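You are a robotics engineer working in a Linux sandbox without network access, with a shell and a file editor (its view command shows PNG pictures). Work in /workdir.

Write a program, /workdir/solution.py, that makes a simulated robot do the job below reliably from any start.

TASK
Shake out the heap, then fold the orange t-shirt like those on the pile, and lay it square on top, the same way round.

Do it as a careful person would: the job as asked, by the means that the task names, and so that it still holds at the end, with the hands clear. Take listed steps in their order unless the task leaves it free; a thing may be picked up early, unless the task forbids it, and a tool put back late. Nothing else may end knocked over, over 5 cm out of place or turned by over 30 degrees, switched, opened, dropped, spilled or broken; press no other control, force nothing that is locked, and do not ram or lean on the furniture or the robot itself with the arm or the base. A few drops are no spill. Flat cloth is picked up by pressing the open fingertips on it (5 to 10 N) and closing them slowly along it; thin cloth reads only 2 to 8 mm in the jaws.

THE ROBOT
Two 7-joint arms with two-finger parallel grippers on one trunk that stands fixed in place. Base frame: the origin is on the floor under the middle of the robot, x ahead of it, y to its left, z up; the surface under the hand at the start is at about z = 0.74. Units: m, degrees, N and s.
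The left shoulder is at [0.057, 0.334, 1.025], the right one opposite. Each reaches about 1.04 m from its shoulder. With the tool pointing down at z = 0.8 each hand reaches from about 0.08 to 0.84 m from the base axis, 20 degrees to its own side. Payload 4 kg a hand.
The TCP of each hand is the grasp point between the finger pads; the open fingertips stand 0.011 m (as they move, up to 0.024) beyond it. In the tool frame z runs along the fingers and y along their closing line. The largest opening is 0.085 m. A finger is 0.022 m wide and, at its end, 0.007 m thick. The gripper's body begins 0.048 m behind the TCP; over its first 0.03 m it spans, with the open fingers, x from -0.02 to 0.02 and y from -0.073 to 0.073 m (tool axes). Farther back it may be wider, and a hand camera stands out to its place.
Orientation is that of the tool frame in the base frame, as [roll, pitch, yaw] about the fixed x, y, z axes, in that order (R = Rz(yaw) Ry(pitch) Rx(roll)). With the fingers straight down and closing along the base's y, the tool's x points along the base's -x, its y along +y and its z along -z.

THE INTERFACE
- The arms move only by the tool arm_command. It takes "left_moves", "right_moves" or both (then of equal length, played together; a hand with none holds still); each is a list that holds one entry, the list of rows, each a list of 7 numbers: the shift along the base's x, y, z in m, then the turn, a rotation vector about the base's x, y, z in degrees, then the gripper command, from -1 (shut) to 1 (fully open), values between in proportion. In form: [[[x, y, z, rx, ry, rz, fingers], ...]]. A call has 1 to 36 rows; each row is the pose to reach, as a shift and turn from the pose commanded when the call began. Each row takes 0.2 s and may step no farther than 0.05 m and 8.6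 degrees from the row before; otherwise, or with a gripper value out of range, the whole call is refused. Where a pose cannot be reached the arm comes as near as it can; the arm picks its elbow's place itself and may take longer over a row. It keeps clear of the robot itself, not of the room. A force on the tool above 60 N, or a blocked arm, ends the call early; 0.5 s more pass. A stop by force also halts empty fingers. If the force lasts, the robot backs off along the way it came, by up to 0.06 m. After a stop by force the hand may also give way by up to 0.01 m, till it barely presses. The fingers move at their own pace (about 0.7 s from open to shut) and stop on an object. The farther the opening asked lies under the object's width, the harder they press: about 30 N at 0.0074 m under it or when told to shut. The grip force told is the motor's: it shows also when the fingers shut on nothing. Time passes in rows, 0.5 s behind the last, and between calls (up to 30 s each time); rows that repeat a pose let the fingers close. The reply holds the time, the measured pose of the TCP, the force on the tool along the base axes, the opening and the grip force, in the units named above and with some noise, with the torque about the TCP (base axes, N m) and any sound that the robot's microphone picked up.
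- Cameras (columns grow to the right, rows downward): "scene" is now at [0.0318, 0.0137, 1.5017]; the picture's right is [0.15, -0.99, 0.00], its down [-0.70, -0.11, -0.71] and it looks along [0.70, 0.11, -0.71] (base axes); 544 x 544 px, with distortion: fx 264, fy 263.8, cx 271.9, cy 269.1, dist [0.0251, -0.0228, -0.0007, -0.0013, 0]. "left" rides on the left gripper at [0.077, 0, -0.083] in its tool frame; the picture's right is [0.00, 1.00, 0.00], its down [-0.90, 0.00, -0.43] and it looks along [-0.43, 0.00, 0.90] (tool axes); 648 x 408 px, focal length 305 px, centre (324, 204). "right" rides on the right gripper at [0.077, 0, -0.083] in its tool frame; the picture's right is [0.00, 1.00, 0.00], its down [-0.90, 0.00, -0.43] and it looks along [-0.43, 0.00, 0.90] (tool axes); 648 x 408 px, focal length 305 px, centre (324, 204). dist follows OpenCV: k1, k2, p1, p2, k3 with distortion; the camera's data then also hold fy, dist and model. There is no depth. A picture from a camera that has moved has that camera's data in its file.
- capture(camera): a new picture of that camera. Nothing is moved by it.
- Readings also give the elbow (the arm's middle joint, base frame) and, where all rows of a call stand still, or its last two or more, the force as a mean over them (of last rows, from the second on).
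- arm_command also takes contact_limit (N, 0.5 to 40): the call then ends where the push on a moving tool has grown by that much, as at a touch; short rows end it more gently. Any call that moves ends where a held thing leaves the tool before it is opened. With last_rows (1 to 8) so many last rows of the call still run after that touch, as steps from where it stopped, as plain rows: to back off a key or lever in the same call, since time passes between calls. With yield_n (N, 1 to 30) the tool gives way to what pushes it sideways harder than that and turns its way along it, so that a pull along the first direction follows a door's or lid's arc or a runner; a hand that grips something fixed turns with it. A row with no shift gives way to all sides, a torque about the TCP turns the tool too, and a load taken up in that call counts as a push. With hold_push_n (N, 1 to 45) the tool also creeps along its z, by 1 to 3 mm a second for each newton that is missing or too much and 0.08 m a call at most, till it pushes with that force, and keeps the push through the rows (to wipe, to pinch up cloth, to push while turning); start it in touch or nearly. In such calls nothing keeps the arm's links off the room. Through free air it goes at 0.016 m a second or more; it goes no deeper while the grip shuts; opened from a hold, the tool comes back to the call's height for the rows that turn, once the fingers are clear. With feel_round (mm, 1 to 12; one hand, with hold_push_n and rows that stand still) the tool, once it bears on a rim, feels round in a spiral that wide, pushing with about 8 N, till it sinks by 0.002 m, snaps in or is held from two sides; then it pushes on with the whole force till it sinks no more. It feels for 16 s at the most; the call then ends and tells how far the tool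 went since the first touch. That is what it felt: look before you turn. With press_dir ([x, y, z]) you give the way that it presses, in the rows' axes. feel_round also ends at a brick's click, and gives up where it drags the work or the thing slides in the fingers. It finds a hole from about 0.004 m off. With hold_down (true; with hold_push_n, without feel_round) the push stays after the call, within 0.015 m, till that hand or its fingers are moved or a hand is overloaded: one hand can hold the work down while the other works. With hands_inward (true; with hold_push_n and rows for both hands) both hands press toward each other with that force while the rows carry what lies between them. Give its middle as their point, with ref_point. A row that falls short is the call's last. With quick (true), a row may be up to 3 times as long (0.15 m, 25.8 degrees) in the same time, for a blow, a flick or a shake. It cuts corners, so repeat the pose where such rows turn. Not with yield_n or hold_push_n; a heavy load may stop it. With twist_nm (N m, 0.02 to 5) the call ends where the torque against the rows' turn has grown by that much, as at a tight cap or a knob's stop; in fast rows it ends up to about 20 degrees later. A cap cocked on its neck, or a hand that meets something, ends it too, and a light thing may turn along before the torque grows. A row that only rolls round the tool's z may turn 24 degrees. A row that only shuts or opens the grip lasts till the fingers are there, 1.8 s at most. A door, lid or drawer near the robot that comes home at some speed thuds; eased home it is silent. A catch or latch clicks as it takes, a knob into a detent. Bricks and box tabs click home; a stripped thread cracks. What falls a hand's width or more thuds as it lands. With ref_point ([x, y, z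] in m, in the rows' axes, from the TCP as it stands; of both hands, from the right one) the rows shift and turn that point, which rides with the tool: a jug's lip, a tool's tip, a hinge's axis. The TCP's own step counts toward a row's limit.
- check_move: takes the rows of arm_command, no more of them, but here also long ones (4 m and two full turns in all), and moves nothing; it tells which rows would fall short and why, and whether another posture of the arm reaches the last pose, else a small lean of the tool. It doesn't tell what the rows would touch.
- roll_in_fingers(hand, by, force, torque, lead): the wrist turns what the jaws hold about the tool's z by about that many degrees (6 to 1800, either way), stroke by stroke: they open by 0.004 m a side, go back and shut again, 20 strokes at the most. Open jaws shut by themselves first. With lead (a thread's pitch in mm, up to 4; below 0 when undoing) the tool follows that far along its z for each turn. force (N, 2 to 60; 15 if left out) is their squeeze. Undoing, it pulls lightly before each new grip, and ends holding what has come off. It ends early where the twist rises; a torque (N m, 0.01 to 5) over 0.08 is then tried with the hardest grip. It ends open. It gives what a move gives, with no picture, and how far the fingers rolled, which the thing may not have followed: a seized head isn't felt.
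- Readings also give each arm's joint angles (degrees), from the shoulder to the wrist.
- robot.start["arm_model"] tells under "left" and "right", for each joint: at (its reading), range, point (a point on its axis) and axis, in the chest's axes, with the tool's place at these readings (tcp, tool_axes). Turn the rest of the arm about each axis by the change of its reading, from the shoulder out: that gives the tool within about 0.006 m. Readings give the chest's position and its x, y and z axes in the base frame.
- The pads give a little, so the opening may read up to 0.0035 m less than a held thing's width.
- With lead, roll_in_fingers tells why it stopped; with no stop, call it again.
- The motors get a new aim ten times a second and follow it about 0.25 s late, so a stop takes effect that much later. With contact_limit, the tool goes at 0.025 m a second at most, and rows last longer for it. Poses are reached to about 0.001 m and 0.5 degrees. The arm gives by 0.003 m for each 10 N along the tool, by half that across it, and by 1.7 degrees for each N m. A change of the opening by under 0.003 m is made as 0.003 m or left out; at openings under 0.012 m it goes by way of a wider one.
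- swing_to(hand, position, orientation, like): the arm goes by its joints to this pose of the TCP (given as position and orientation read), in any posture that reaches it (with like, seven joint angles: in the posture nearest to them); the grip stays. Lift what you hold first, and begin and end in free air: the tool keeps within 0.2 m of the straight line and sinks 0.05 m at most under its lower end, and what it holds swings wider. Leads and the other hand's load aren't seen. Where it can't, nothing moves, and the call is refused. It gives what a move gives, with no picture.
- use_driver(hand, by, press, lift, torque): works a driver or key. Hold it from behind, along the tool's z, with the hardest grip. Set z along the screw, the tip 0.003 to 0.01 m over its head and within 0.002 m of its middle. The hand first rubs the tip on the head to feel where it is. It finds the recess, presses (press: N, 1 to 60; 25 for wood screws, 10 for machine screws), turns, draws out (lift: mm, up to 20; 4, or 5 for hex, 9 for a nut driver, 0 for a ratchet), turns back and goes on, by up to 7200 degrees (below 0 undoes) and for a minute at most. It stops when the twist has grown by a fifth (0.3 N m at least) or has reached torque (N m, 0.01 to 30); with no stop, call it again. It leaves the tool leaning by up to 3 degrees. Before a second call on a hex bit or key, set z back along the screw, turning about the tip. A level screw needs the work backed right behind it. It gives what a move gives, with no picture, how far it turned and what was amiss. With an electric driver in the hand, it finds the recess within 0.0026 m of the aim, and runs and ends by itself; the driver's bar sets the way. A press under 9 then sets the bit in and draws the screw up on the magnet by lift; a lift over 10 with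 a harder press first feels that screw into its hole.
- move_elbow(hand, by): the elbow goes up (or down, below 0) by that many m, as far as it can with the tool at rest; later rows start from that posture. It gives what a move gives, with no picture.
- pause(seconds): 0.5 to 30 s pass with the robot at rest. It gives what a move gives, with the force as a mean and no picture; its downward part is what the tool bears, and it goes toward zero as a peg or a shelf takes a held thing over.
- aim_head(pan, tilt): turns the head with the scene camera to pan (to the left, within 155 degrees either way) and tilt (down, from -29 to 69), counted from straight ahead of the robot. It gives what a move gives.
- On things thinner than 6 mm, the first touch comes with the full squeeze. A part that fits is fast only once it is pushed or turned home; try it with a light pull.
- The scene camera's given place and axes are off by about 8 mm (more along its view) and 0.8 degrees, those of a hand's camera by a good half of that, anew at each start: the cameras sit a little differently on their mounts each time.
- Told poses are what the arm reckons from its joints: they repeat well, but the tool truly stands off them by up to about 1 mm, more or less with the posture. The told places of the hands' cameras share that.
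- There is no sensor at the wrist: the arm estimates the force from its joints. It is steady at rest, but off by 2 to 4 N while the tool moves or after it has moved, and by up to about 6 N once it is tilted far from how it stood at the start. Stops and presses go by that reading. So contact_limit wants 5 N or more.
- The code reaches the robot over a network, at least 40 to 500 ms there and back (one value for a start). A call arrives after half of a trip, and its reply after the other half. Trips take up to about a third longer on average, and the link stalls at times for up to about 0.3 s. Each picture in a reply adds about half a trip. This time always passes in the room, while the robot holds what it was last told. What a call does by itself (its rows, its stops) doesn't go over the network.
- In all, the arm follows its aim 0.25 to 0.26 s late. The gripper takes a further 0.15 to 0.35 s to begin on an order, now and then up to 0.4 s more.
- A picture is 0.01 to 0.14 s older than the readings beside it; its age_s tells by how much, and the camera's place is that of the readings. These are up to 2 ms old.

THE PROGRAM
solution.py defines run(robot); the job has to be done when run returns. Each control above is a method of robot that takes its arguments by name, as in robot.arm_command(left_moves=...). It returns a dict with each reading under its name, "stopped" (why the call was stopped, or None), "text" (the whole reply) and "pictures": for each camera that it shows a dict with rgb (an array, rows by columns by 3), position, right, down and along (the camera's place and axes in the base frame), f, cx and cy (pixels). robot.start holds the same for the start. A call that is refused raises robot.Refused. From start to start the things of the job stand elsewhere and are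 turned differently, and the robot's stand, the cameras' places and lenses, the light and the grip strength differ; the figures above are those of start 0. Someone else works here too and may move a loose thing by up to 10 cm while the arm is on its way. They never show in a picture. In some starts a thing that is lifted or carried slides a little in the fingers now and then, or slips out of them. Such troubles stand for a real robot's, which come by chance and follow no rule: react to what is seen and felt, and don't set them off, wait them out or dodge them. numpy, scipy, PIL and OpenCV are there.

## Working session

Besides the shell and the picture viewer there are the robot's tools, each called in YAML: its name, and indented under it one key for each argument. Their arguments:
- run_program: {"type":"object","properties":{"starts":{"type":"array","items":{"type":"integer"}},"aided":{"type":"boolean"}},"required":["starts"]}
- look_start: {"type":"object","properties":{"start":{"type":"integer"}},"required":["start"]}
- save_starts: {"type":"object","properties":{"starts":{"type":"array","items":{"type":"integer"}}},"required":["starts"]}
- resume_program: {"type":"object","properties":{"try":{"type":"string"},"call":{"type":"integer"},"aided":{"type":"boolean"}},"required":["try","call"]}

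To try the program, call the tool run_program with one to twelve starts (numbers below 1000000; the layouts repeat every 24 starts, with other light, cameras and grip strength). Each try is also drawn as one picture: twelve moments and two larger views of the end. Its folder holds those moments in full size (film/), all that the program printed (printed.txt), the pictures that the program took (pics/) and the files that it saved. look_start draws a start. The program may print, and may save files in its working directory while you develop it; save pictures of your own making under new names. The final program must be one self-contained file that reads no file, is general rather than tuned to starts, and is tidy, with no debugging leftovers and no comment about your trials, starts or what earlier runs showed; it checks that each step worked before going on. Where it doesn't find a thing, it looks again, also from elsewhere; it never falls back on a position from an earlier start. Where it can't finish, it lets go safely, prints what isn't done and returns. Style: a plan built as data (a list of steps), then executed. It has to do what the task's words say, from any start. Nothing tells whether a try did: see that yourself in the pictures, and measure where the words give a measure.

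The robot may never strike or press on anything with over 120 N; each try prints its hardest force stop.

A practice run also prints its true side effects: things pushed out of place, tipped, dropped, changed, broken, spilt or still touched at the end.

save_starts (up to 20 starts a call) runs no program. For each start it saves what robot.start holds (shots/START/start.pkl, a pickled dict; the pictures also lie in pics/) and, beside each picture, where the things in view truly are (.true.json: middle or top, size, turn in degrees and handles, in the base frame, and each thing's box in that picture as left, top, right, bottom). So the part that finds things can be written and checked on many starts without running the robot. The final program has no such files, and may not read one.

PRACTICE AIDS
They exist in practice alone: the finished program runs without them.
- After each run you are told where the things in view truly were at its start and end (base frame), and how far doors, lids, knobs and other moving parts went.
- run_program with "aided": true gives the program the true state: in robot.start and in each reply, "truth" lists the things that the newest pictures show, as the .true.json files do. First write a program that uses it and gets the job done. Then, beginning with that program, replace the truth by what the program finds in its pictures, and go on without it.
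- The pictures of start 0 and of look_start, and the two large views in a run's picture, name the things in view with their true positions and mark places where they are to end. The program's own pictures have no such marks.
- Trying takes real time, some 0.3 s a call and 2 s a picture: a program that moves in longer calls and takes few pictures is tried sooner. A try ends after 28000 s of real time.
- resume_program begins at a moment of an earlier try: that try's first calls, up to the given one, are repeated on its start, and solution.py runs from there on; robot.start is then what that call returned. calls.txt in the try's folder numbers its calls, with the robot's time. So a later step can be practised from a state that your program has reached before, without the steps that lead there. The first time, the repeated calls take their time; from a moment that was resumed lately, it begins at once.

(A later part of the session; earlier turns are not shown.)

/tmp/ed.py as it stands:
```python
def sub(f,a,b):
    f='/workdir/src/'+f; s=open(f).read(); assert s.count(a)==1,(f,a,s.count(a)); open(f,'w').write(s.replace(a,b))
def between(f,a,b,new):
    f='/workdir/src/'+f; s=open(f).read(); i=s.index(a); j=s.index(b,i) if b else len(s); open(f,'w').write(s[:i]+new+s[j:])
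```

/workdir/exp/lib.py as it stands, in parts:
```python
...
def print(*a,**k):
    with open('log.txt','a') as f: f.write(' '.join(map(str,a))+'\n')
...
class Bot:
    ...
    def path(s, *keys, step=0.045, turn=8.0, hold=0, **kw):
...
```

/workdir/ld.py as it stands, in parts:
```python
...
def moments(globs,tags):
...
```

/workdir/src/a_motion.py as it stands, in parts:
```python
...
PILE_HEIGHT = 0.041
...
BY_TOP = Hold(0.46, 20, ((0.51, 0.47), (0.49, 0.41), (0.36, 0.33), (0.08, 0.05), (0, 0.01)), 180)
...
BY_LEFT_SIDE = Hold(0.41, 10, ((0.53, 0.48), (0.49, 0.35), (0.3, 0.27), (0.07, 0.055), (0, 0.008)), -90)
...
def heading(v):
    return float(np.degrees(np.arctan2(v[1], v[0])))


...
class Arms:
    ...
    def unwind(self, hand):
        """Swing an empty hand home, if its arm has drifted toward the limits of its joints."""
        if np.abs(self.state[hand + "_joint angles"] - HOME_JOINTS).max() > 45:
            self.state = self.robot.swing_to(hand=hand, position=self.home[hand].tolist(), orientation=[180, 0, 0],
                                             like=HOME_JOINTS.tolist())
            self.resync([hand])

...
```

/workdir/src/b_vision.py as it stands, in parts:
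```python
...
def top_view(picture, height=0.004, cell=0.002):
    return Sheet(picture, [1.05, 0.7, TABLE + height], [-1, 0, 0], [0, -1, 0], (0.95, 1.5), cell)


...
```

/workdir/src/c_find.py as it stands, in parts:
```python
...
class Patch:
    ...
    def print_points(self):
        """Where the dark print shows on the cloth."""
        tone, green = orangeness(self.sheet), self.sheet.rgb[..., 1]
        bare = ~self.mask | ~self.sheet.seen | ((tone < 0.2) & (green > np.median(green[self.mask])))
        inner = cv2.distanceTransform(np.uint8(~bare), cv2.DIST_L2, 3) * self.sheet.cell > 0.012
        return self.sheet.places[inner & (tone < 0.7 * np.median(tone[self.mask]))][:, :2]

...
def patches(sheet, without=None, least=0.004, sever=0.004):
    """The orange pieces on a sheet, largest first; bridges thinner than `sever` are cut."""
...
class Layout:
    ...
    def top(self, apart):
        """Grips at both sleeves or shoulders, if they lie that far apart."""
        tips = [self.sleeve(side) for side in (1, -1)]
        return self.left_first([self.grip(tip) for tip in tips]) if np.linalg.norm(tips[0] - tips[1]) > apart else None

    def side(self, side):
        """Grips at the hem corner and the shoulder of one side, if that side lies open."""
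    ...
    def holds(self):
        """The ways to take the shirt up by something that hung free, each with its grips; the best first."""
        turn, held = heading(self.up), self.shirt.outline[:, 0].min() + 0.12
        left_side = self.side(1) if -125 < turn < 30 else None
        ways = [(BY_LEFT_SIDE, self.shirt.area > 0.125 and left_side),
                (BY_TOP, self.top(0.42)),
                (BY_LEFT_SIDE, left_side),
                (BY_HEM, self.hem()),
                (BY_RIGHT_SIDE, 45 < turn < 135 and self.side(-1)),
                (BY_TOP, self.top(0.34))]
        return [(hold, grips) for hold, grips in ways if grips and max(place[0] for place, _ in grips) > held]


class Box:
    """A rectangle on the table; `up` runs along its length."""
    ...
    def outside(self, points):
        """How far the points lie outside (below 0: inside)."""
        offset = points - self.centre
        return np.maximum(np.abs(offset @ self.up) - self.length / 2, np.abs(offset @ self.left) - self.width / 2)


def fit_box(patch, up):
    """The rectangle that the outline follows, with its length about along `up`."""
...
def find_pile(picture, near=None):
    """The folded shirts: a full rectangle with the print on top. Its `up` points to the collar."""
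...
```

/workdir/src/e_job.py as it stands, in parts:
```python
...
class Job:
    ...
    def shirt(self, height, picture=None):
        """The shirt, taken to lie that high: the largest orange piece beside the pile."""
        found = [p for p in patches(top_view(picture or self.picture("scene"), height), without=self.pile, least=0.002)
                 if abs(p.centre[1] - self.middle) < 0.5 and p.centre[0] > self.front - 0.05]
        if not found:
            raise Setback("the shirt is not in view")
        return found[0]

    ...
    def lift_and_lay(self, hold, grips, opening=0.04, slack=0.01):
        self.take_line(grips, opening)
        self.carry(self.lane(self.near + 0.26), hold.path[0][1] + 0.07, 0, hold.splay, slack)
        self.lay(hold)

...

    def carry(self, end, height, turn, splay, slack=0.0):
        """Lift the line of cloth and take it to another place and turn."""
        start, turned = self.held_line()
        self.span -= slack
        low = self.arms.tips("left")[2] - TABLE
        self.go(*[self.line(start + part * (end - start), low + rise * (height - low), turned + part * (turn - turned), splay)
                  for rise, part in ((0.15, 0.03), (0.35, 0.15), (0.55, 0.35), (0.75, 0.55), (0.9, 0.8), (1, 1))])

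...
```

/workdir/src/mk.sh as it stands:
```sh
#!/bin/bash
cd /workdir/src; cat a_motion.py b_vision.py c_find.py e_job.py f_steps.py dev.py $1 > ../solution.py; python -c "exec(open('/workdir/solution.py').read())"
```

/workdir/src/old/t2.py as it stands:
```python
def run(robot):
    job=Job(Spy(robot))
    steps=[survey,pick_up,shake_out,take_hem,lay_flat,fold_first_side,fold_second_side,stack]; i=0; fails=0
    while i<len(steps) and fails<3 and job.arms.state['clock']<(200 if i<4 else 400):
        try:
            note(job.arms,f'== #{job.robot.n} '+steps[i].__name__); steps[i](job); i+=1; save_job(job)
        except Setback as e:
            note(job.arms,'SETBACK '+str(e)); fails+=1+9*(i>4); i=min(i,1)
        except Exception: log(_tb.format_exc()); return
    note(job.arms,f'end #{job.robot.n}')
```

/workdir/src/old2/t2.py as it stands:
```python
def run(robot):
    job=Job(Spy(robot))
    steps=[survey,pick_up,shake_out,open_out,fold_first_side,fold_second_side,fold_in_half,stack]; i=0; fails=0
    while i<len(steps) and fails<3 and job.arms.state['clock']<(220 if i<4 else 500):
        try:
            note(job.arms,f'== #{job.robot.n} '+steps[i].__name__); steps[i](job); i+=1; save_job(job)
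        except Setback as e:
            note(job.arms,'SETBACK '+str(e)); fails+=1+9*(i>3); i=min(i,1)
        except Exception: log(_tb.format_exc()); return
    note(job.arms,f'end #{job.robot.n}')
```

```bash
cd /workdir/src; python - <<'Q'
exec(open('/tmp/ed.py').read())
sub('c_find.py','''        left_side = self.side(1) if -125 < turn < 30 else None
        ways = [(BY_LEFT_SIDE, self.shirt.area > 0.125 and left_side),
                (BY_TOP, self.top(0.42)),''','''        left_side, spread = -125 < turn < 30 and self.side(1), self.shirt.area > 0.125
        ways = [(BY_LEFT_SIDE, spread and left_side),
                (BY_TOP, self.top(0.36 if spread else 0.42)),''')
sub('a_motion.py','.max() > 45:','.max() > 32:')
sub('e_job.py','hold.path[0][1] + 0.07, 0, hold.splay, slack)','hold.path[0][1] + 0.07, 0, hold.splay, slack, hold.span)')
sub('e_job.py','splay, slack=0.0):','splay, slack=0.0, most=1.0):')
sub('e_job.py','        self.span -= slack\n','        self.span = min(self.span - slack, most)\n')
Q
./mk.sh t2.py; cd ..; cat > /tmp/v10.py <<'Q'
import sys; sys.path.insert(0,'/workdir')
from ld import *
for n,J,p,T in moments(sys.argv[1],'fold3,over,done,close4'):
    b=J['pile']; pile=Box(b['centre'],b['up'],b['width'],b['length'])
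    q=find_pile(p,pile.centre); s=''
    if q: s+=f"pile d{np.round((q.centre-pile.centre)@np.array([pile.up,pile.left]).T,3)} t{heading(q.up)-heading(pile.up):.1f} {q.width:.3f}x{q.length:.3f}"
    for h in (PILE_HEIGHT-0.008,PILE_HEIGHT+0.004,):
        P=[x for x in patches(top_view(p,h),least=0.02,sever=0.01) if np.linalg.norm(x.centre-pile.centre)<0.15]
        if P:
            x=P[0]; bx=fit_box(x,pile.up); m=np.median(x.print_points(),0)
            s+=f" | h{h:.3f} d{np.round((bx.centre-pile.centre)@np.array([pile.up,pile.left]).T,3)} {bx.width:.3f}x{bx.length:.3f} out{pile.outside(x.outline).max():.3f} print{np.round((m-pile.centre)@np.array([pile.up,pile.left]).T,3)}"
    print(n,p['camera'],s)
Q
python /tmp/v10.py '017_*,015_*,014_*'
```

```text
017.13#164 scene pile d[0. 0.] t0.0 0.199x0.226 | h0.033 d[0. 0.] 0.199x0.226 out0.006 print[-0.024  0.008] | h0.045 d[-0.007 -0.004] 0.196x0.222 out0.010 print[-0.031  0.004]
017.13#170 scene pile d[ 0. -0.] t0.8 0.200x0.227
017.13#175 scene pile d[0.006 0.011] t-87.2 0.252x0.222 | h0.033 d[0.006 0.011] 0.222x0.252 out0.030 print[0.008 0.036] | h0.045 d[-0.001  0.007] 0.218x0.247 out0.024 print[0.    0.029]
017.13#177 left pile d[-0.004  0.006] t-88.2 0.256x0.221 | h0.033 d[-0.004  0.006] 0.221x0.256 out0.025 print[-0.02   0.031] | h0.045 d[-0.004  0.006] 0.213x0.247 out0.021 print[-0.02   0.029]
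017.16#166 scene pile d[0. 0.] t0.0 0.202x0.232 | h0.033 d[0. 0.] 0.202x0.232 out0.007 print[-0.023  0.007] | h0.045 d[-0.008 -0.003] 0.199x0.228 out0.011 print[-0.031  0.004]
017.16#172 scene pile d[-0. -0.] t0.1 0.203x0.232
017.16#177 scene pile d[0.005 0.009] t-86.4 0.255x0.220 | h0.033 d[0.005 0.009] 0.220x0.255 out0.029 print[0.002 0.022] | h0.045 d[-0.002  0.006] 0.216x0.251 out0.023 print[-0.004  0.02 ]
017.16#179 left pile d[-0.003  0.004] t0.5 0.221x0.254 | h0.033 d[-0.003  0.004] 0.221x0.254 out0.023 print[-0.024  0.015] | h0.045 d[-0.003  0.004] 0.214x0.246 out0.019 print[-0.024  0.015]
017.21#115 scene pile d[0. 0.] t0.0 0.200x0.230 | h0.033 d[-0.  0.] 0.200x0.230 out0.006 print[-0.021  0.008] | h0.045 d[-0.009 -0.005] 0.196x0.226 out0.012 print[-0.029  0.003]
017.21#121 scene pile d[0. 0.] t0.1 0.200x0.230 | h0.033 d[0. 0.] 0.200x0.230 out0.006 print[-0.023  0.008] | h0.045 d[-0.009 -0.004] 0.197x0.226 out0.012 print[-0.031  0.003]
017.21#126 scene pile d[0.008 0.004] t-90.0 0.246x0.206 | h0.033 d[0.008 0.004] 0.206x0.246 out0.034 print[0.021 0.032] | h0.045 d[-0.001 -0.001] 0.202x0.243 out0.023 print[0.011 0.027]
017.21#128 left pile d[-0.002 -0.002] t-1.2 0.205x0.253 | h0.033 d[-0.002 -0.002] 0.205x0.253 out0.018 print[-0.022  0.016] | h0.045 d[-0.002 -0.002] 0.199x0.245 out0.013 print[-0.022  0.016]
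015.8#16 scene pile d[0. 0.] t0.3 0.197x0.229 | h0.033 d[0. 0.] 0.197x0.229 out0.007 print[-0.021  0.009] | h0.045 d[-0.009 -0.004] 0.194x0.225 out0.012 print[-0.03   0.005]
015.8#23 left pile d[-0.009  0.006] t3.8 0.219x0.269 | h0.033 d[-0.009  0.006] 0.219x0.269 out0.035 print[-0.016  0.018] | h0.045 d[-0.009  0.006] 0.211x0.260 out0.031 print[-0.014  0.018]
014.15#147 scene pile d[0. 0.] t0.0 0.200x0.228 | h0.033 d[0. 0.] 0.200x0.228 out0.007 print[-0.024  0.006] | h0.045 d[-0.007 -0.003] 0.197x0.224 out0.010 print[-0.031  0.003]
014.15#155 scene  | h0.033 d[0.023 0.094] 0.108x0.244 out0.140 print[0.019 0.093] | h0.045 d[0.015 0.09 ] 0.107x0.240 out0.133 print[0.012 0.087]
014.15#162 left 
014.15#164 scene  | h0.033 d[ 0.051 -0.01 ] 0.236x0.252 out0.089 print[nan nan] | h0.045 d[ 0.043 -0.013] 0.232x0.247 out0.077 print[nan nan]
014.23#183 scene pile d[0. 0.] t0.0 0.204x0.231 | h0.033 d[0. 0.] 0.204x0.231 out0.005 print[-0.029  0.008] | h0.045 d[-0.006 -0.005] 0.201x0.227 out0.009 print[-0.034  0.003]
014.23#191 scene  | h0.033 d[-0.028  0.079] 0.363x0.211 out0.214 print[-0.064  0.028] | h0.045 d[-0.034  0.073] 0.358x0.207 out0.203 print[-0.069  0.026]
014.23#198 left  | h0.033 d[-0.012 -0.011] 0.230x0.277 out0.071 print[-0.124  0.008] | h0.045 d[-0.011 -0.011] 0.222x0.267 out0.065 print[-0.119  0.005]
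014.23#200 scene  | h0.033 d[-0.013  0.001] 0.221x0.288 out0.082 print[nan nan] | h0.045 d[-0.018 -0.004] 0.217x0.283 out0.085 print[nan nan]
numpy/_core/fromnumeric.py:3860: RuntimeWarning: Mean of empty slice.
  return _methods._mean(a, axis=axis, dtype=dtype,
numpy/_core/_methods.py:136: RuntimeWarning: invalid value encountered in divide
  ret = um.true_divide(
```

```bash
cd /workdir; ls runs/017_start13 runs/017_start13/film; python - <<'Q'
import cv2,glob,numpy as np
ims=[]
for s in (13,16,21):
    f=sorted(glob.glob(f'runs/017_start{s}/pics/*_left.png'))[-1]; a=cv2.imread(f)
    g=cv2.imread(f'runs/017_start{s}/film.png'); print(g.shape)
    ims.append(a)
cv2.imwrite('view/a.png',np.hstack(ims))
Q
```

```text
runs/017_start13:
calls.txt
film
film.png
job.pkl
log.txt
pics
printed.txt
solution.py
text.txt

runs/017_start13/film:
00_0s.png
01_33s.png
02_64s.png
03_95s.png
04_127s.png
05_168s.png
06_211s.png
07_270s.png
08_317s.png
09_360s.png
10_381s.png
11_409s.png
(1000, 1280, 3)
(1000, 1280, 3)
(1000, 1280, 3)
```

View /workdir/view/a.png

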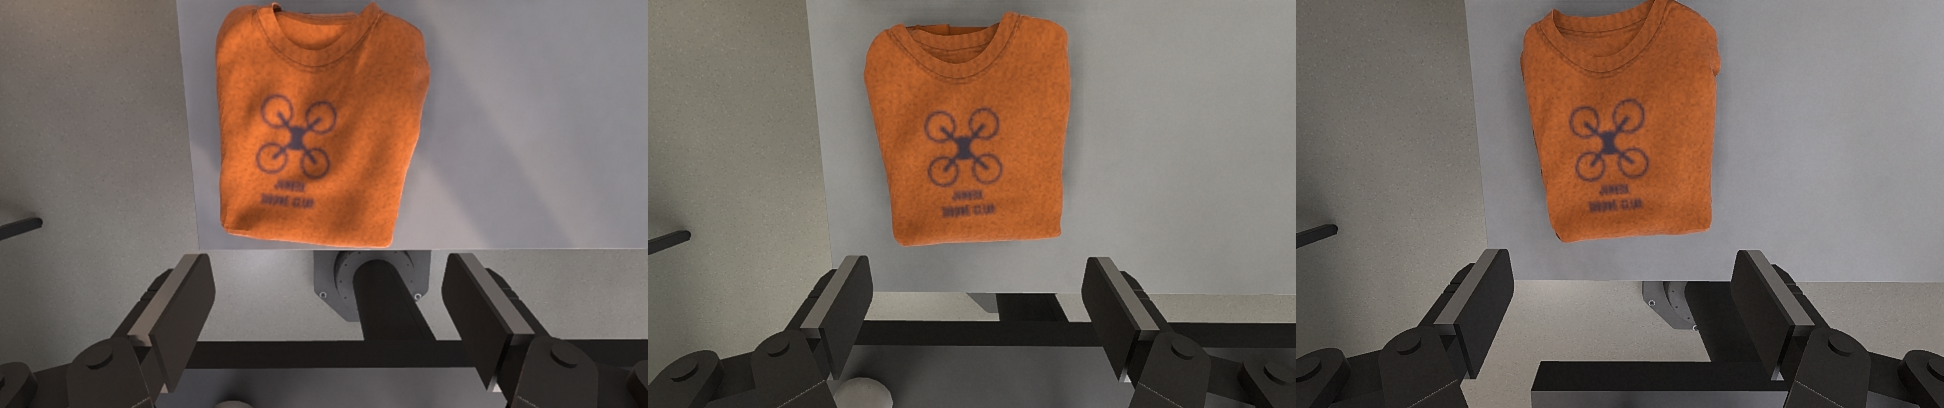

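View /workdir/runs/017_start16/film.png

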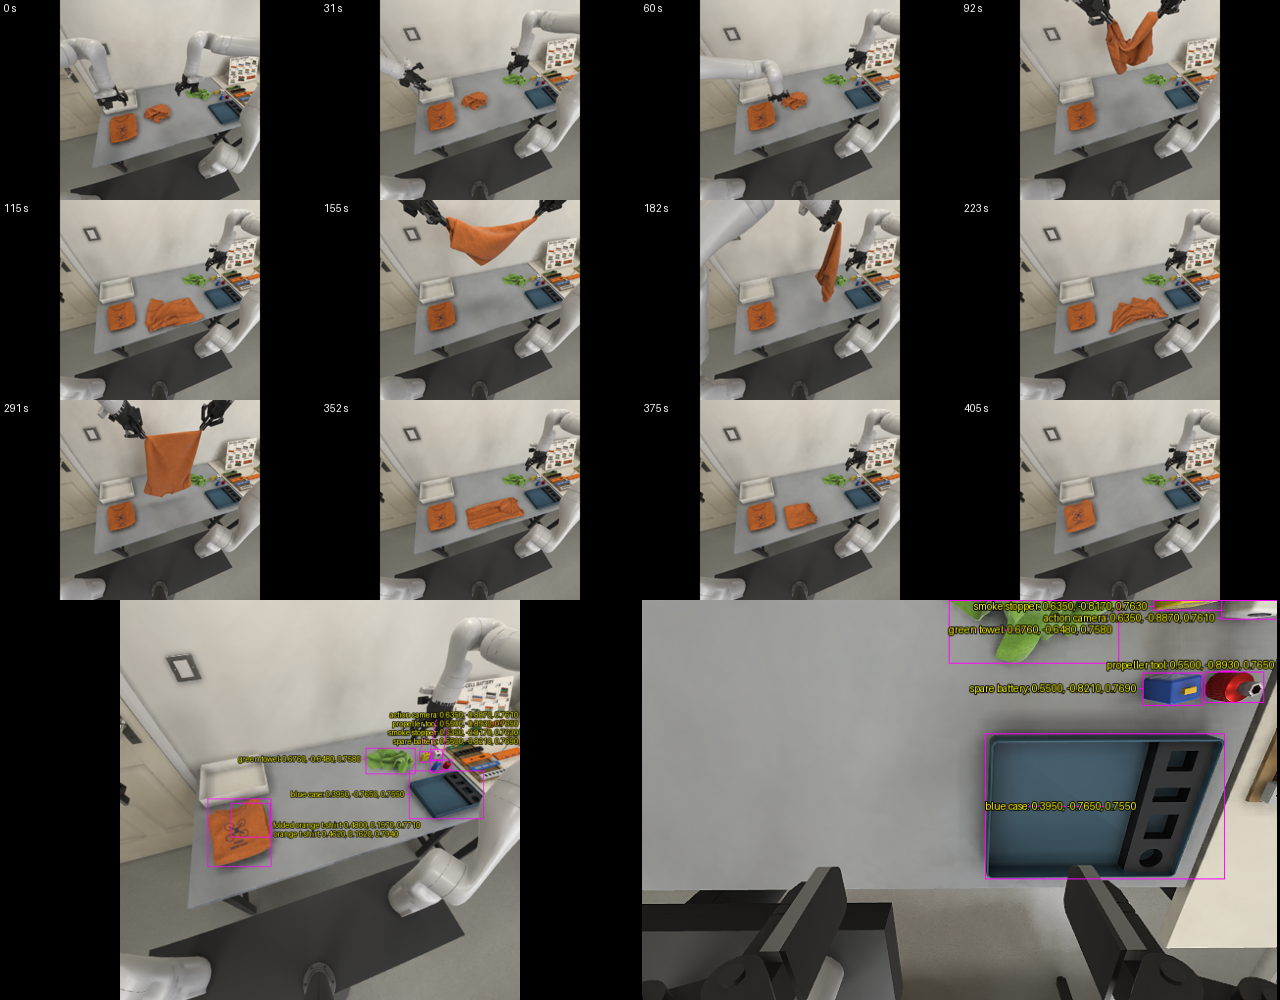

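```bash
cd /workdir; ls; ls src; wc -l src/*.py solution.py; cat src/mk.sh; cat src/t2.py
```

```text
exp
kin.py
layouts.pkl
ld.py
lg.py
mock.py
mrun.py
pics
runs
shots
solution.py
src
start0
tl.py
view
vw.py
a_motion.py
b_vision.py
c_find.py
d_pattern.py
dev.py
e_job.py
f_steps.py
mk.sh
old
old2
old3
res.sh
t1.py
t2.py
t3.py
t9.py
x1.py
   243 src/a_motion.py
   108 src/b_vision.py
   272 src/c_find.py
    76 src/d_pattern.py
    43 src/dev.py
   185 src/e_job.py
   228 src/f_steps.py
    14 src/t1.py
     0 src/t2.py
     5 src/t3.py
     3 src/t9.py
    41 src/x1.py
  1079 solution.py
  2297 total
#!/bin/bash
cd /workdir/src; cat a_motion.py b_vision.py c_find.py e_job.py f_steps.py dev.py $1 > ../solution.py; python -c "exec(open('/workdir/solution.py').read())"
```

```bash
cd /workdir; cat src/a_motion.py src/b_vision.py
```

```text
"""Shake out the heap, fold the orange t-shirt and lay it on the pile."""
from collections import namedtuple

import cv2
import numpy as np
from scipy.ndimage import maximum_filter1d
from scipy.optimize import least_squares
from scipy.spatial.distance import cdist
from scipy.spatial.transform import Rotation
from scipy.stats import theilslopes

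TABLE = 0.74
PILE_HEIGHT = 0.041
HANDS = ("left", "right")
SIDE = {"left": 1, "right": -1}
OTHER = {"left": "right", "right": "left"}
SHOULDER = {h: np.array([0.057, 0.334 * SIDE[h], 1.025]) for h in HANDS}
WRIST_BACK, WRIST_NEAREST, WRIST_FARTHEST = 0.31, 0.27, 0.705
CAMERA_MOUNT = np.array([0.077, 0.0, -0.083])
CLEAR_VIEW = np.array([-0.23, 0.0, 0.973])
WIDE, SHUT = 0.085, 0.0
HOME_JOINTS = np.array([-52, 34, -63, 82, 30, 82, -11])

HALF_PATTERN = np.array([[0.0, 0.18], [0.28, 0.18], [0.258, 0.235], [0.345, 0.285], [0.405, 0.18], [0.445, 0.06], [0.427, 0.03]])
PATTERN = np.vstack([HALF_PATTERN, HALF_PATTERN[::-1] * [1, -1]]) - [0.22, 0]
PRINT = np.array([0.08, 0.0])
FOLDED_WIDTH, FOLDED_LENGTH = 0.212, 0.244
TOWARD_ROBOT = np.array([-1.0, 0.0])

# A way to hold the shirt up: how far apart at most, how much the fingers lean inward, the path that lays
# it down (distance beyond the laying place and height), and where the collar points then.
Hold = namedtuple("Hold", "span splay path collar")
BY_TIPS = Hold(0.46, 20, ((0.415, 0.44), (0.365, 0.325), (0.09, 0.05), (0, 0.01)), -90)
BY_TOP = Hold(0.46, 20, ((0.51, 0.47), (0.49, 0.41), (0.36, 0.33), (0.08, 0.05), (0, 0.01)), 180)
BY_HEM = Hold(0.33, 15, ((0.51, 0.49), (0.49, 0.42), (0.4, 0.35), (0.115, 0.055), (0.025, 0.009)), 0)
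BY_LEFT_SIDE = Hold(0.41, 10, ((0.53, 0.48), (0.49, 0.35), (0.3, 0.27), (0.07, 0.055), (0, 0.008)), -90)
BY_RIGHT_SIDE = Hold(0.41, 10, ((0.52, 0.49), (0.07, 0.055), (0, 0.008)), 90)
BY_CREASE = Hold(0.46, 0, ((0.45, 0.42), (0.39, 0.29), (0.25, 0.22), (0.065, 0.05), (0, 0.006)), -90)


class Setback(Exception):
    """A step did not give what the next one needs."""


class Tangle(Setback):
    """The shirt has to be shaken out anew."""


# ---------------------------------------------------------------- geometry

def unit(v):
    return np.asarray(v, float) / max(np.linalg.norm(v), 1e-9)


def heading(v):
    return float(np.degrees(np.arctan2(v[1], v[0])))


def direction(degrees):
    return np.array([np.cos(np.radians(degrees)), np.sin(np.radians(degrees))])


def across(v):
    """The plane vector v, turned a quarter to the left."""
    return np.array([-v[1], v[0]])


def above(xy, height):
    return np.array([xy[0], xy[1], TABLE + height])


def nearest_turn(angle, wanted, period=180.0):
    return wanted + (angle - wanted + period / 2) % period - period / 2


def line_turn(left, right):
    """How far the line between two hands is turned from lying side by side."""
    return nearest_turn(heading(left - right) - 90, 0, 360)


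def tilt(lean):
    return Rotation.from_rotvec([lean[1], -lean[0], 0], degrees=True).as_matrix()


def tool(yaw, lean=(0.0, 0.0)):
    """Fingers down with the hand camera on the side `yaw`; the tips then lean out by `lean` (x, y degrees)."""
    return tilt(lean) @ Rotation.from_euler("z", yaw, degrees=True).as_matrix() @ np.diag([1.0, -1.0, -1.0])


def in_reach(hand, point, axes, margin=0.0):
    """Whether the wrist is within the arm's range and not bent too far."""
    arm = point - WRIST_BACK * axes[:, 2] - SHOULDER[hand]
    length, bend = np.linalg.norm(arm), np.degrees(np.arccos(unit(arm) @ axes[:, 2]))
    return WRIST_NEAREST - margin < length < WRIST_FARTHEST + margin and bend < 120 + 115 * (WRIST_FARTHEST + margin - length)


def outwards(hand, point):
    """The way to lean the fingers so that the wrist comes into the arm's range."""
    offset = point[:2] - SHOULDER[hand][:2]
    return unit(offset) * (1 if np.linalg.norm(offset) > 0.38 or point[2] > TABLE + 0.25 else -1)


def reachable(hand, point, axes, opening):
    """The pose, leaning about its fingertips as much more as the arm needs to get there."""
    tips = point + fingertip(opening) * axes[:, 2]
    for more in range(91):
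        leaning = tilt(more * outwards(hand, tips)) @ axes
        point = tips - fingertip(opening) * leaning[:, 2]
        if in_reach(hand, point, leaning):
            break
    return point, leaning, opening


def grip_pose(tips, yaw, lean=(0.0, 0.0)):
    """The hand with its shut fingertips at a point."""
    axes = tool(yaw, lean)
    return tips - fingertip(SHUT) * axes[:, 2], axes


def view_pose(hand, target, distance, yaw=0.0, lean=13.0):
    """The open hand placed so that its camera sees the target clear of the fingers."""
    for more in range(0, 61, 2):
        axes = tool(yaw, lean * direction(yaw) + more * outwards(hand, target))
        point = target - axes @ (distance * CLEAR_VIEW + CAMERA_MOUNT)
        if in_reach(hand, point, axes):
            break
    return point, axes, WIDE


def pinch_pose(hand, xy, closing, opening, yaw_near=0.0, height=0.0, lean_near=0.0):
    """Both fingertips pressed down about xy, closing along `closing` or as nearly so as the arm can reach."""
    wanted = nearest_turn(heading(closing) + 90, yaw_near)
    choices = sorted(((turn, lean) for turn in range(-90, 91, 5) for lean in range(-24, 37, 2)),
                     key=lambda c: 2 * abs(c[0]) + abs(c[1] - lean_near))
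    for turn, lean in choices:
        way = direction(wanted + turn)
        axes = tool(wanted + turn, lean * way)
        tips = above(xy + way * np.clip(lean, -15, 15) * 0.0004, height + 0.011 * np.sin(np.radians(abs(lean))))
        point = tips - fingertip(opening) * axes[:, 2]
        if in_reach(hand, point, axes):
            return point, axes, opening
    raise Tangle("the cloth lies out of reach")


def fingertip(opening):
    """How far the fingertips stand beyond the TCP."""
    return 0.011 + 0.0135 * (1 - (opening / WIDE) ** 2)


# ------------------------------------------------------------------ motion

class Arms:
    """Moves the hands through absolute poses: (position, axes, opening), None to keep."""

    def __init__(self, robot):
        self.robot = robot
        self.state = robot.start
        self.aim, self.home = {}, {h: np.array([0.5, 0.45 * SIDE[h], 1.03]) for h in HANDS}
        self.opening = {h: self.gap(h) if self.gap(h) > 0.012 else SHUT for h in HANDS}
        self.resync()

    def position(self, hand):
        return np.array(self.state[hand + "_position"])

    def axes(self, hand):
        return Rotation.from_euler("xyz", self.state[hand + "_orientation"], degrees=True).as_matrix()

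    def tips(self, hand):
        return self.position(hand) + fingertip(self.opening[hand]) * self.axes(hand)[:, 2]

    def yaw(self, hand):
        """The yaw that `tool` would be given for the hand as it stands."""
        axes = self.aim[hand][1]
        return heading(Rotation.align_vectors([[0, 0, -1]], [axes[:, 2]])[0].apply(axes[:, 0]))

    def force(self, hand):
        return np.array(self.state[hand + "_force"])

    def gap(self, hand):
        return self.state[hand + "_finger_gap"]

    def holds(self, hand):
        return self.opening[hand] == SHUT and self.gap(hand) > 0.0006

    def resync(self, hands=HANDS):
        for hand in hands:
            self.aim[hand] = (self.position(hand), self.axes(hand))

    def wait(self, seconds):
        self.state = self.robot.pause(seconds=seconds)

    def unwind(self, hand):
        """Swing an empty hand home, if its arm has drifted toward the limits of its joints."""
        if np.abs(self.state[hand + "_joint angles"] - HOME_JOINTS).max() > 32:
            self.state = self.robot.swing_to(hand=hand, position=self.home[hand].tolist(), orientation=[180, 0, 0],
                                             like=HOME_JOINTS.tolist())
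            self.resync([hand])

    def move(self, *keys, step=0.045, hold=0, **options):
        """Pass through the keys, each {hand: pose} and maybe its own "step". Tells why it stopped."""
        hands = [h for h in HANDS if any(h in key for key in keys)]
        tracks = {h: [(*self.aim[h], self.opening[h])] for h in hands}
        for key in keys:
            legs, rows = {}, 1
            for hand in hands:
                start = tracks[hand][-1]
                given = (*key.get(hand, ()), None, None, None)
                end = [old if new is None else new for old, new in zip(start, given)]
                if not in_reach(hand, *end[:2], margin=0.004):
                    end = reachable(hand, *end)
                turn = Rotation.from_matrix(end[1] @ start[1].T).as_rotvec()
                need = max(np.linalg.norm(end[0] - start[0]) / key.get("step", step),
                           np.degrees(np.linalg.norm(turn)) / 8.0)
                rows = max(rows, int(np.ceil(need - 1e-6)))
                legs[hand] = start, end, turn
            for hand, (start, end, turn) in legs.items():
                for part in np.arange(1, rows + 1) / rows:
                    tracks[hand].append((start[0] + part * (end[0] - start[0]),
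                                         Rotation.from_rotvec(part * turn).as_matrix() @ start[1], end[2]))
        tracks = {h: track[1:] + track[-1:] * hold for h, track in tracks.items()}
        for first in range(0, len(tracks[hands[0]]), 36):
            stopped = self._play({h: track[first:first + 36] for h, track in tracks.items()}, options)
            if stopped:
                return stopped
        return None

    def _play(self, tracks, options):
        moves = {}
        for hand, track in tracks.items():
            origin, axes = self.aim[hand]
            moves[hand + "_moves"] = [[
                [*(p - origin).tolist(), *Rotation.from_matrix(r @ axes.T).as_rotvec(degrees=True).tolist(),
                 float(np.clip(2 * opening / WIDE - 1, -1, 1))] for p, r, opening in track]]
        self.state = self.robot.arm_command(**moves, **options)
        stopped = self.state["stopped"]
        for hand, track in tracks.items():
            self.aim[hand], self.opening[hand] = track[-1][:2], track[-1][2]
            lag = np.linalg.norm(self.position(hand) - self.aim[hand][0]) - 0.001 * np.linalg.norm(self.force(hand))
            if lag > 0.02 and not stopped:
                stopped = f"the {hand} hand fell short"
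            if stopped or lag > 0.004:
                self.resync([hand])
        return stopped

# ----------------------------------------------------------------- cameras

def project(picture, points):
    offset = np.asarray(points, float) - picture["position"]
    depth = np.maximum(offset @ picture["along"], 1e-3)
    x, y = offset @ picture["right"] / depth, offset @ picture["down"] / depth
    if picture.get("dist") is not None:
        k1, k2, p1, p2, k3 = picture["dist"]
        r2 = np.minimum(x * x + y * y, 2.5)
        radial = 1 + r2 * (k1 + r2 * (k2 + r2 * k3))
        x, y = (x * radial + 2 * p1 * x * y + p2 * (r2 + 2 * x * x),
                y * radial + p1 * (r2 + 2 * y * y) + 2 * p2 * x * y)
    return np.stack([picture["cx"] + picture["f"] * x,
                     picture["cy"] + picture.get("fy", picture["f"]) * y], axis=-1)


def camera_axes(picture):
    return np.array([picture["right"], picture["down"], picture["along"]], float).T


def remounted(picture, mount):
    """The picture with its camera shifted and turned by `mount`, given in the camera's axes."""
    axes = camera_axes(picture)
    right, down, along = (axes @ Rotation.from_rotvec(mount[3:]).as_matrix()).T
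    return dict(picture, position=picture["position"] + axes @ mount[:3], right=right, down=down, along=along)


def unobstructed(picture):
    """The part of a picture that the robot's own fingers and arms leave free."""
    rows, columns = picture["rgb"].shape[:2]
    free = np.full((rows, columns), 255, np.uint8)
    if picture["camera"] in HANDS:
        finger = np.array([[0, 360], [75, 330], [165, 232], [242, 232], [242, 320], [200, 408], [0, 408]])
        for outline in (finger, finger * [-1, 1] + [columns, 0]):
            cv2.fillPoly(free, [outline], 0)
    for joint in picture.get("arm_points", ()):
        depth = (joint - picture["position"]) @ picture["along"]
        if depth > 0.08:
            cv2.circle(free, np.int32(project(picture, joint)).tolist(), int(0.05 * picture["f"] / depth), 0, -1)
    return free


class Sheet:
    """A picture redrawn on a plane, with the first axis along the rows and the second along the columns."""

    def __init__(self, picture, origin, first, second, size, cell=0.002):
        self.origin, self.cell = np.asarray(origin, float), cell
        self.basis = np.array([first, second], float)
        grid = np.mgrid[:int(size[0] / cell), :int(size[1] / cell)].transpose(1, 2, 0)
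        self.places = self.origin + cell * grid @ self.basis
        pixels = project(picture, self.places).astype(np.float32)
        self.rgb = cv2.remap(picture["rgb"], pixels, None, cv2.INTER_CUBIC)
        self.seen = cv2.remap(unobstructed(picture), pixels, None, cv2.INTER_NEAREST) > 0

    def place(self, pixels):
        """Base-frame places of (column, row) pixels."""
        return self.origin + self.cell * np.asarray(pixels, float)[..., ::-1] @ self.basis


def top_view(picture, height=0.004, cell=0.002):
    return Sheet(picture, [1.05, 0.7, TABLE + height], [-1, 0, 0], [0, -1, 0], (0.95, 1.5), cell)


def features(picture):
    """Features of the table top, as sight lines in the camera's axes, and their descriptors."""
    sheet = top_view(picture, 0.03, 0.0015)
    grey = cv2.cvtColor(sheet.rgb, cv2.COLOR_RGB2GRAY)
    grey = cv2.convertScaleAbs(grey, alpha=128 / max(grey[sheet.seen].mean(), 1))
    points, codes = cv2.SIFT_create(1200, contrastThreshold=0.012).detectAndCompute(
        cv2.GaussianBlur(grey, (0, 0), 0.8), cv2.erode(sheet.seen.astype(np.uint8), np.ones((15, 15))))
    places = sheet.place(np.array([p.pt for p in points]).reshape(-1, 2) - 0.25)
    rays = (places - picture["position"]) @ camera_axes(picture)
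    return rays / np.linalg.norm(rays, axis=1, keepdims=True), codes, places


def fit_mounts(pictures):
    """How the cameras truly sit on their mounts: the sight lines to matched features have to meet."""
    names = sorted({p["camera"] for p in pictures})
    found = [features(p) for p in pictures]
    pairs = []
    for i, (rays_i, codes_i, places_i) in enumerate(found):
        for j, (rays_j, codes_j, places_j) in enumerate(found[:i]):
            apart = np.linalg.norm(np.subtract(pictures[i]["position"], pictures[j]["position"]))
            if apart > 0.06 and min(len(rays_i), len(rays_j)) >= 2:
                near = (cdist(places_i, places_j) < 0.06).astype(np.uint8)
                matches = cv2.BFMatcher().knnMatch(codes_i, codes_j, k=2, mask=near)
                kept = [m[0] for m in matches if len(m) == 2 and m[0].distance < min(0.65 * m[1].distance, 260)]
                pairs.append((i, j, rays_i[[m.queryIdx for m in kept]], rays_j[[m.trainIdx for m in kept]]))

    def misses(values):
        cameras = [remounted(p, values.reshape(-1, 6)[names.index(p["camera"])]) for p in pictures]
        out = [np.zeros(0)]
        for i, j, rays_i, rays_j in pairs:
            a, b = rays_i @ camera_axes(cameras[i]).T, rays_j @ camera_axes(cameras[j]).T
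            base = unit(cameras[j]["position"] - cameras[i]["position"])
            na, nb = np.cross(base, a), np.cross(base, b)
            out.append(np.sum(na * b, axis=1) / np.sqrt(np.sum(na * na + nb * nb, axis=1)) * pictures[i]["f"])
        return np.concatenate(out)

    spread = np.concatenate([np.repeat([0.005, 0.008], 3) * (1 if n in HANDS else 1.7) for n in names])
    values = np.zeros(len(spread))
    for limit in (16.0, 3.0, 1.2):
        good = np.abs(misses(values)) < limit
        values = least_squares(lambda v: np.concatenate([misses(v)[good], 0.4 * v / spread]), values,
                               x_scale=spread, loss="soft_l1", f_scale=0.5).x
    return dict(zip(names, values.reshape(-1, 6))), int(good.sum())
```

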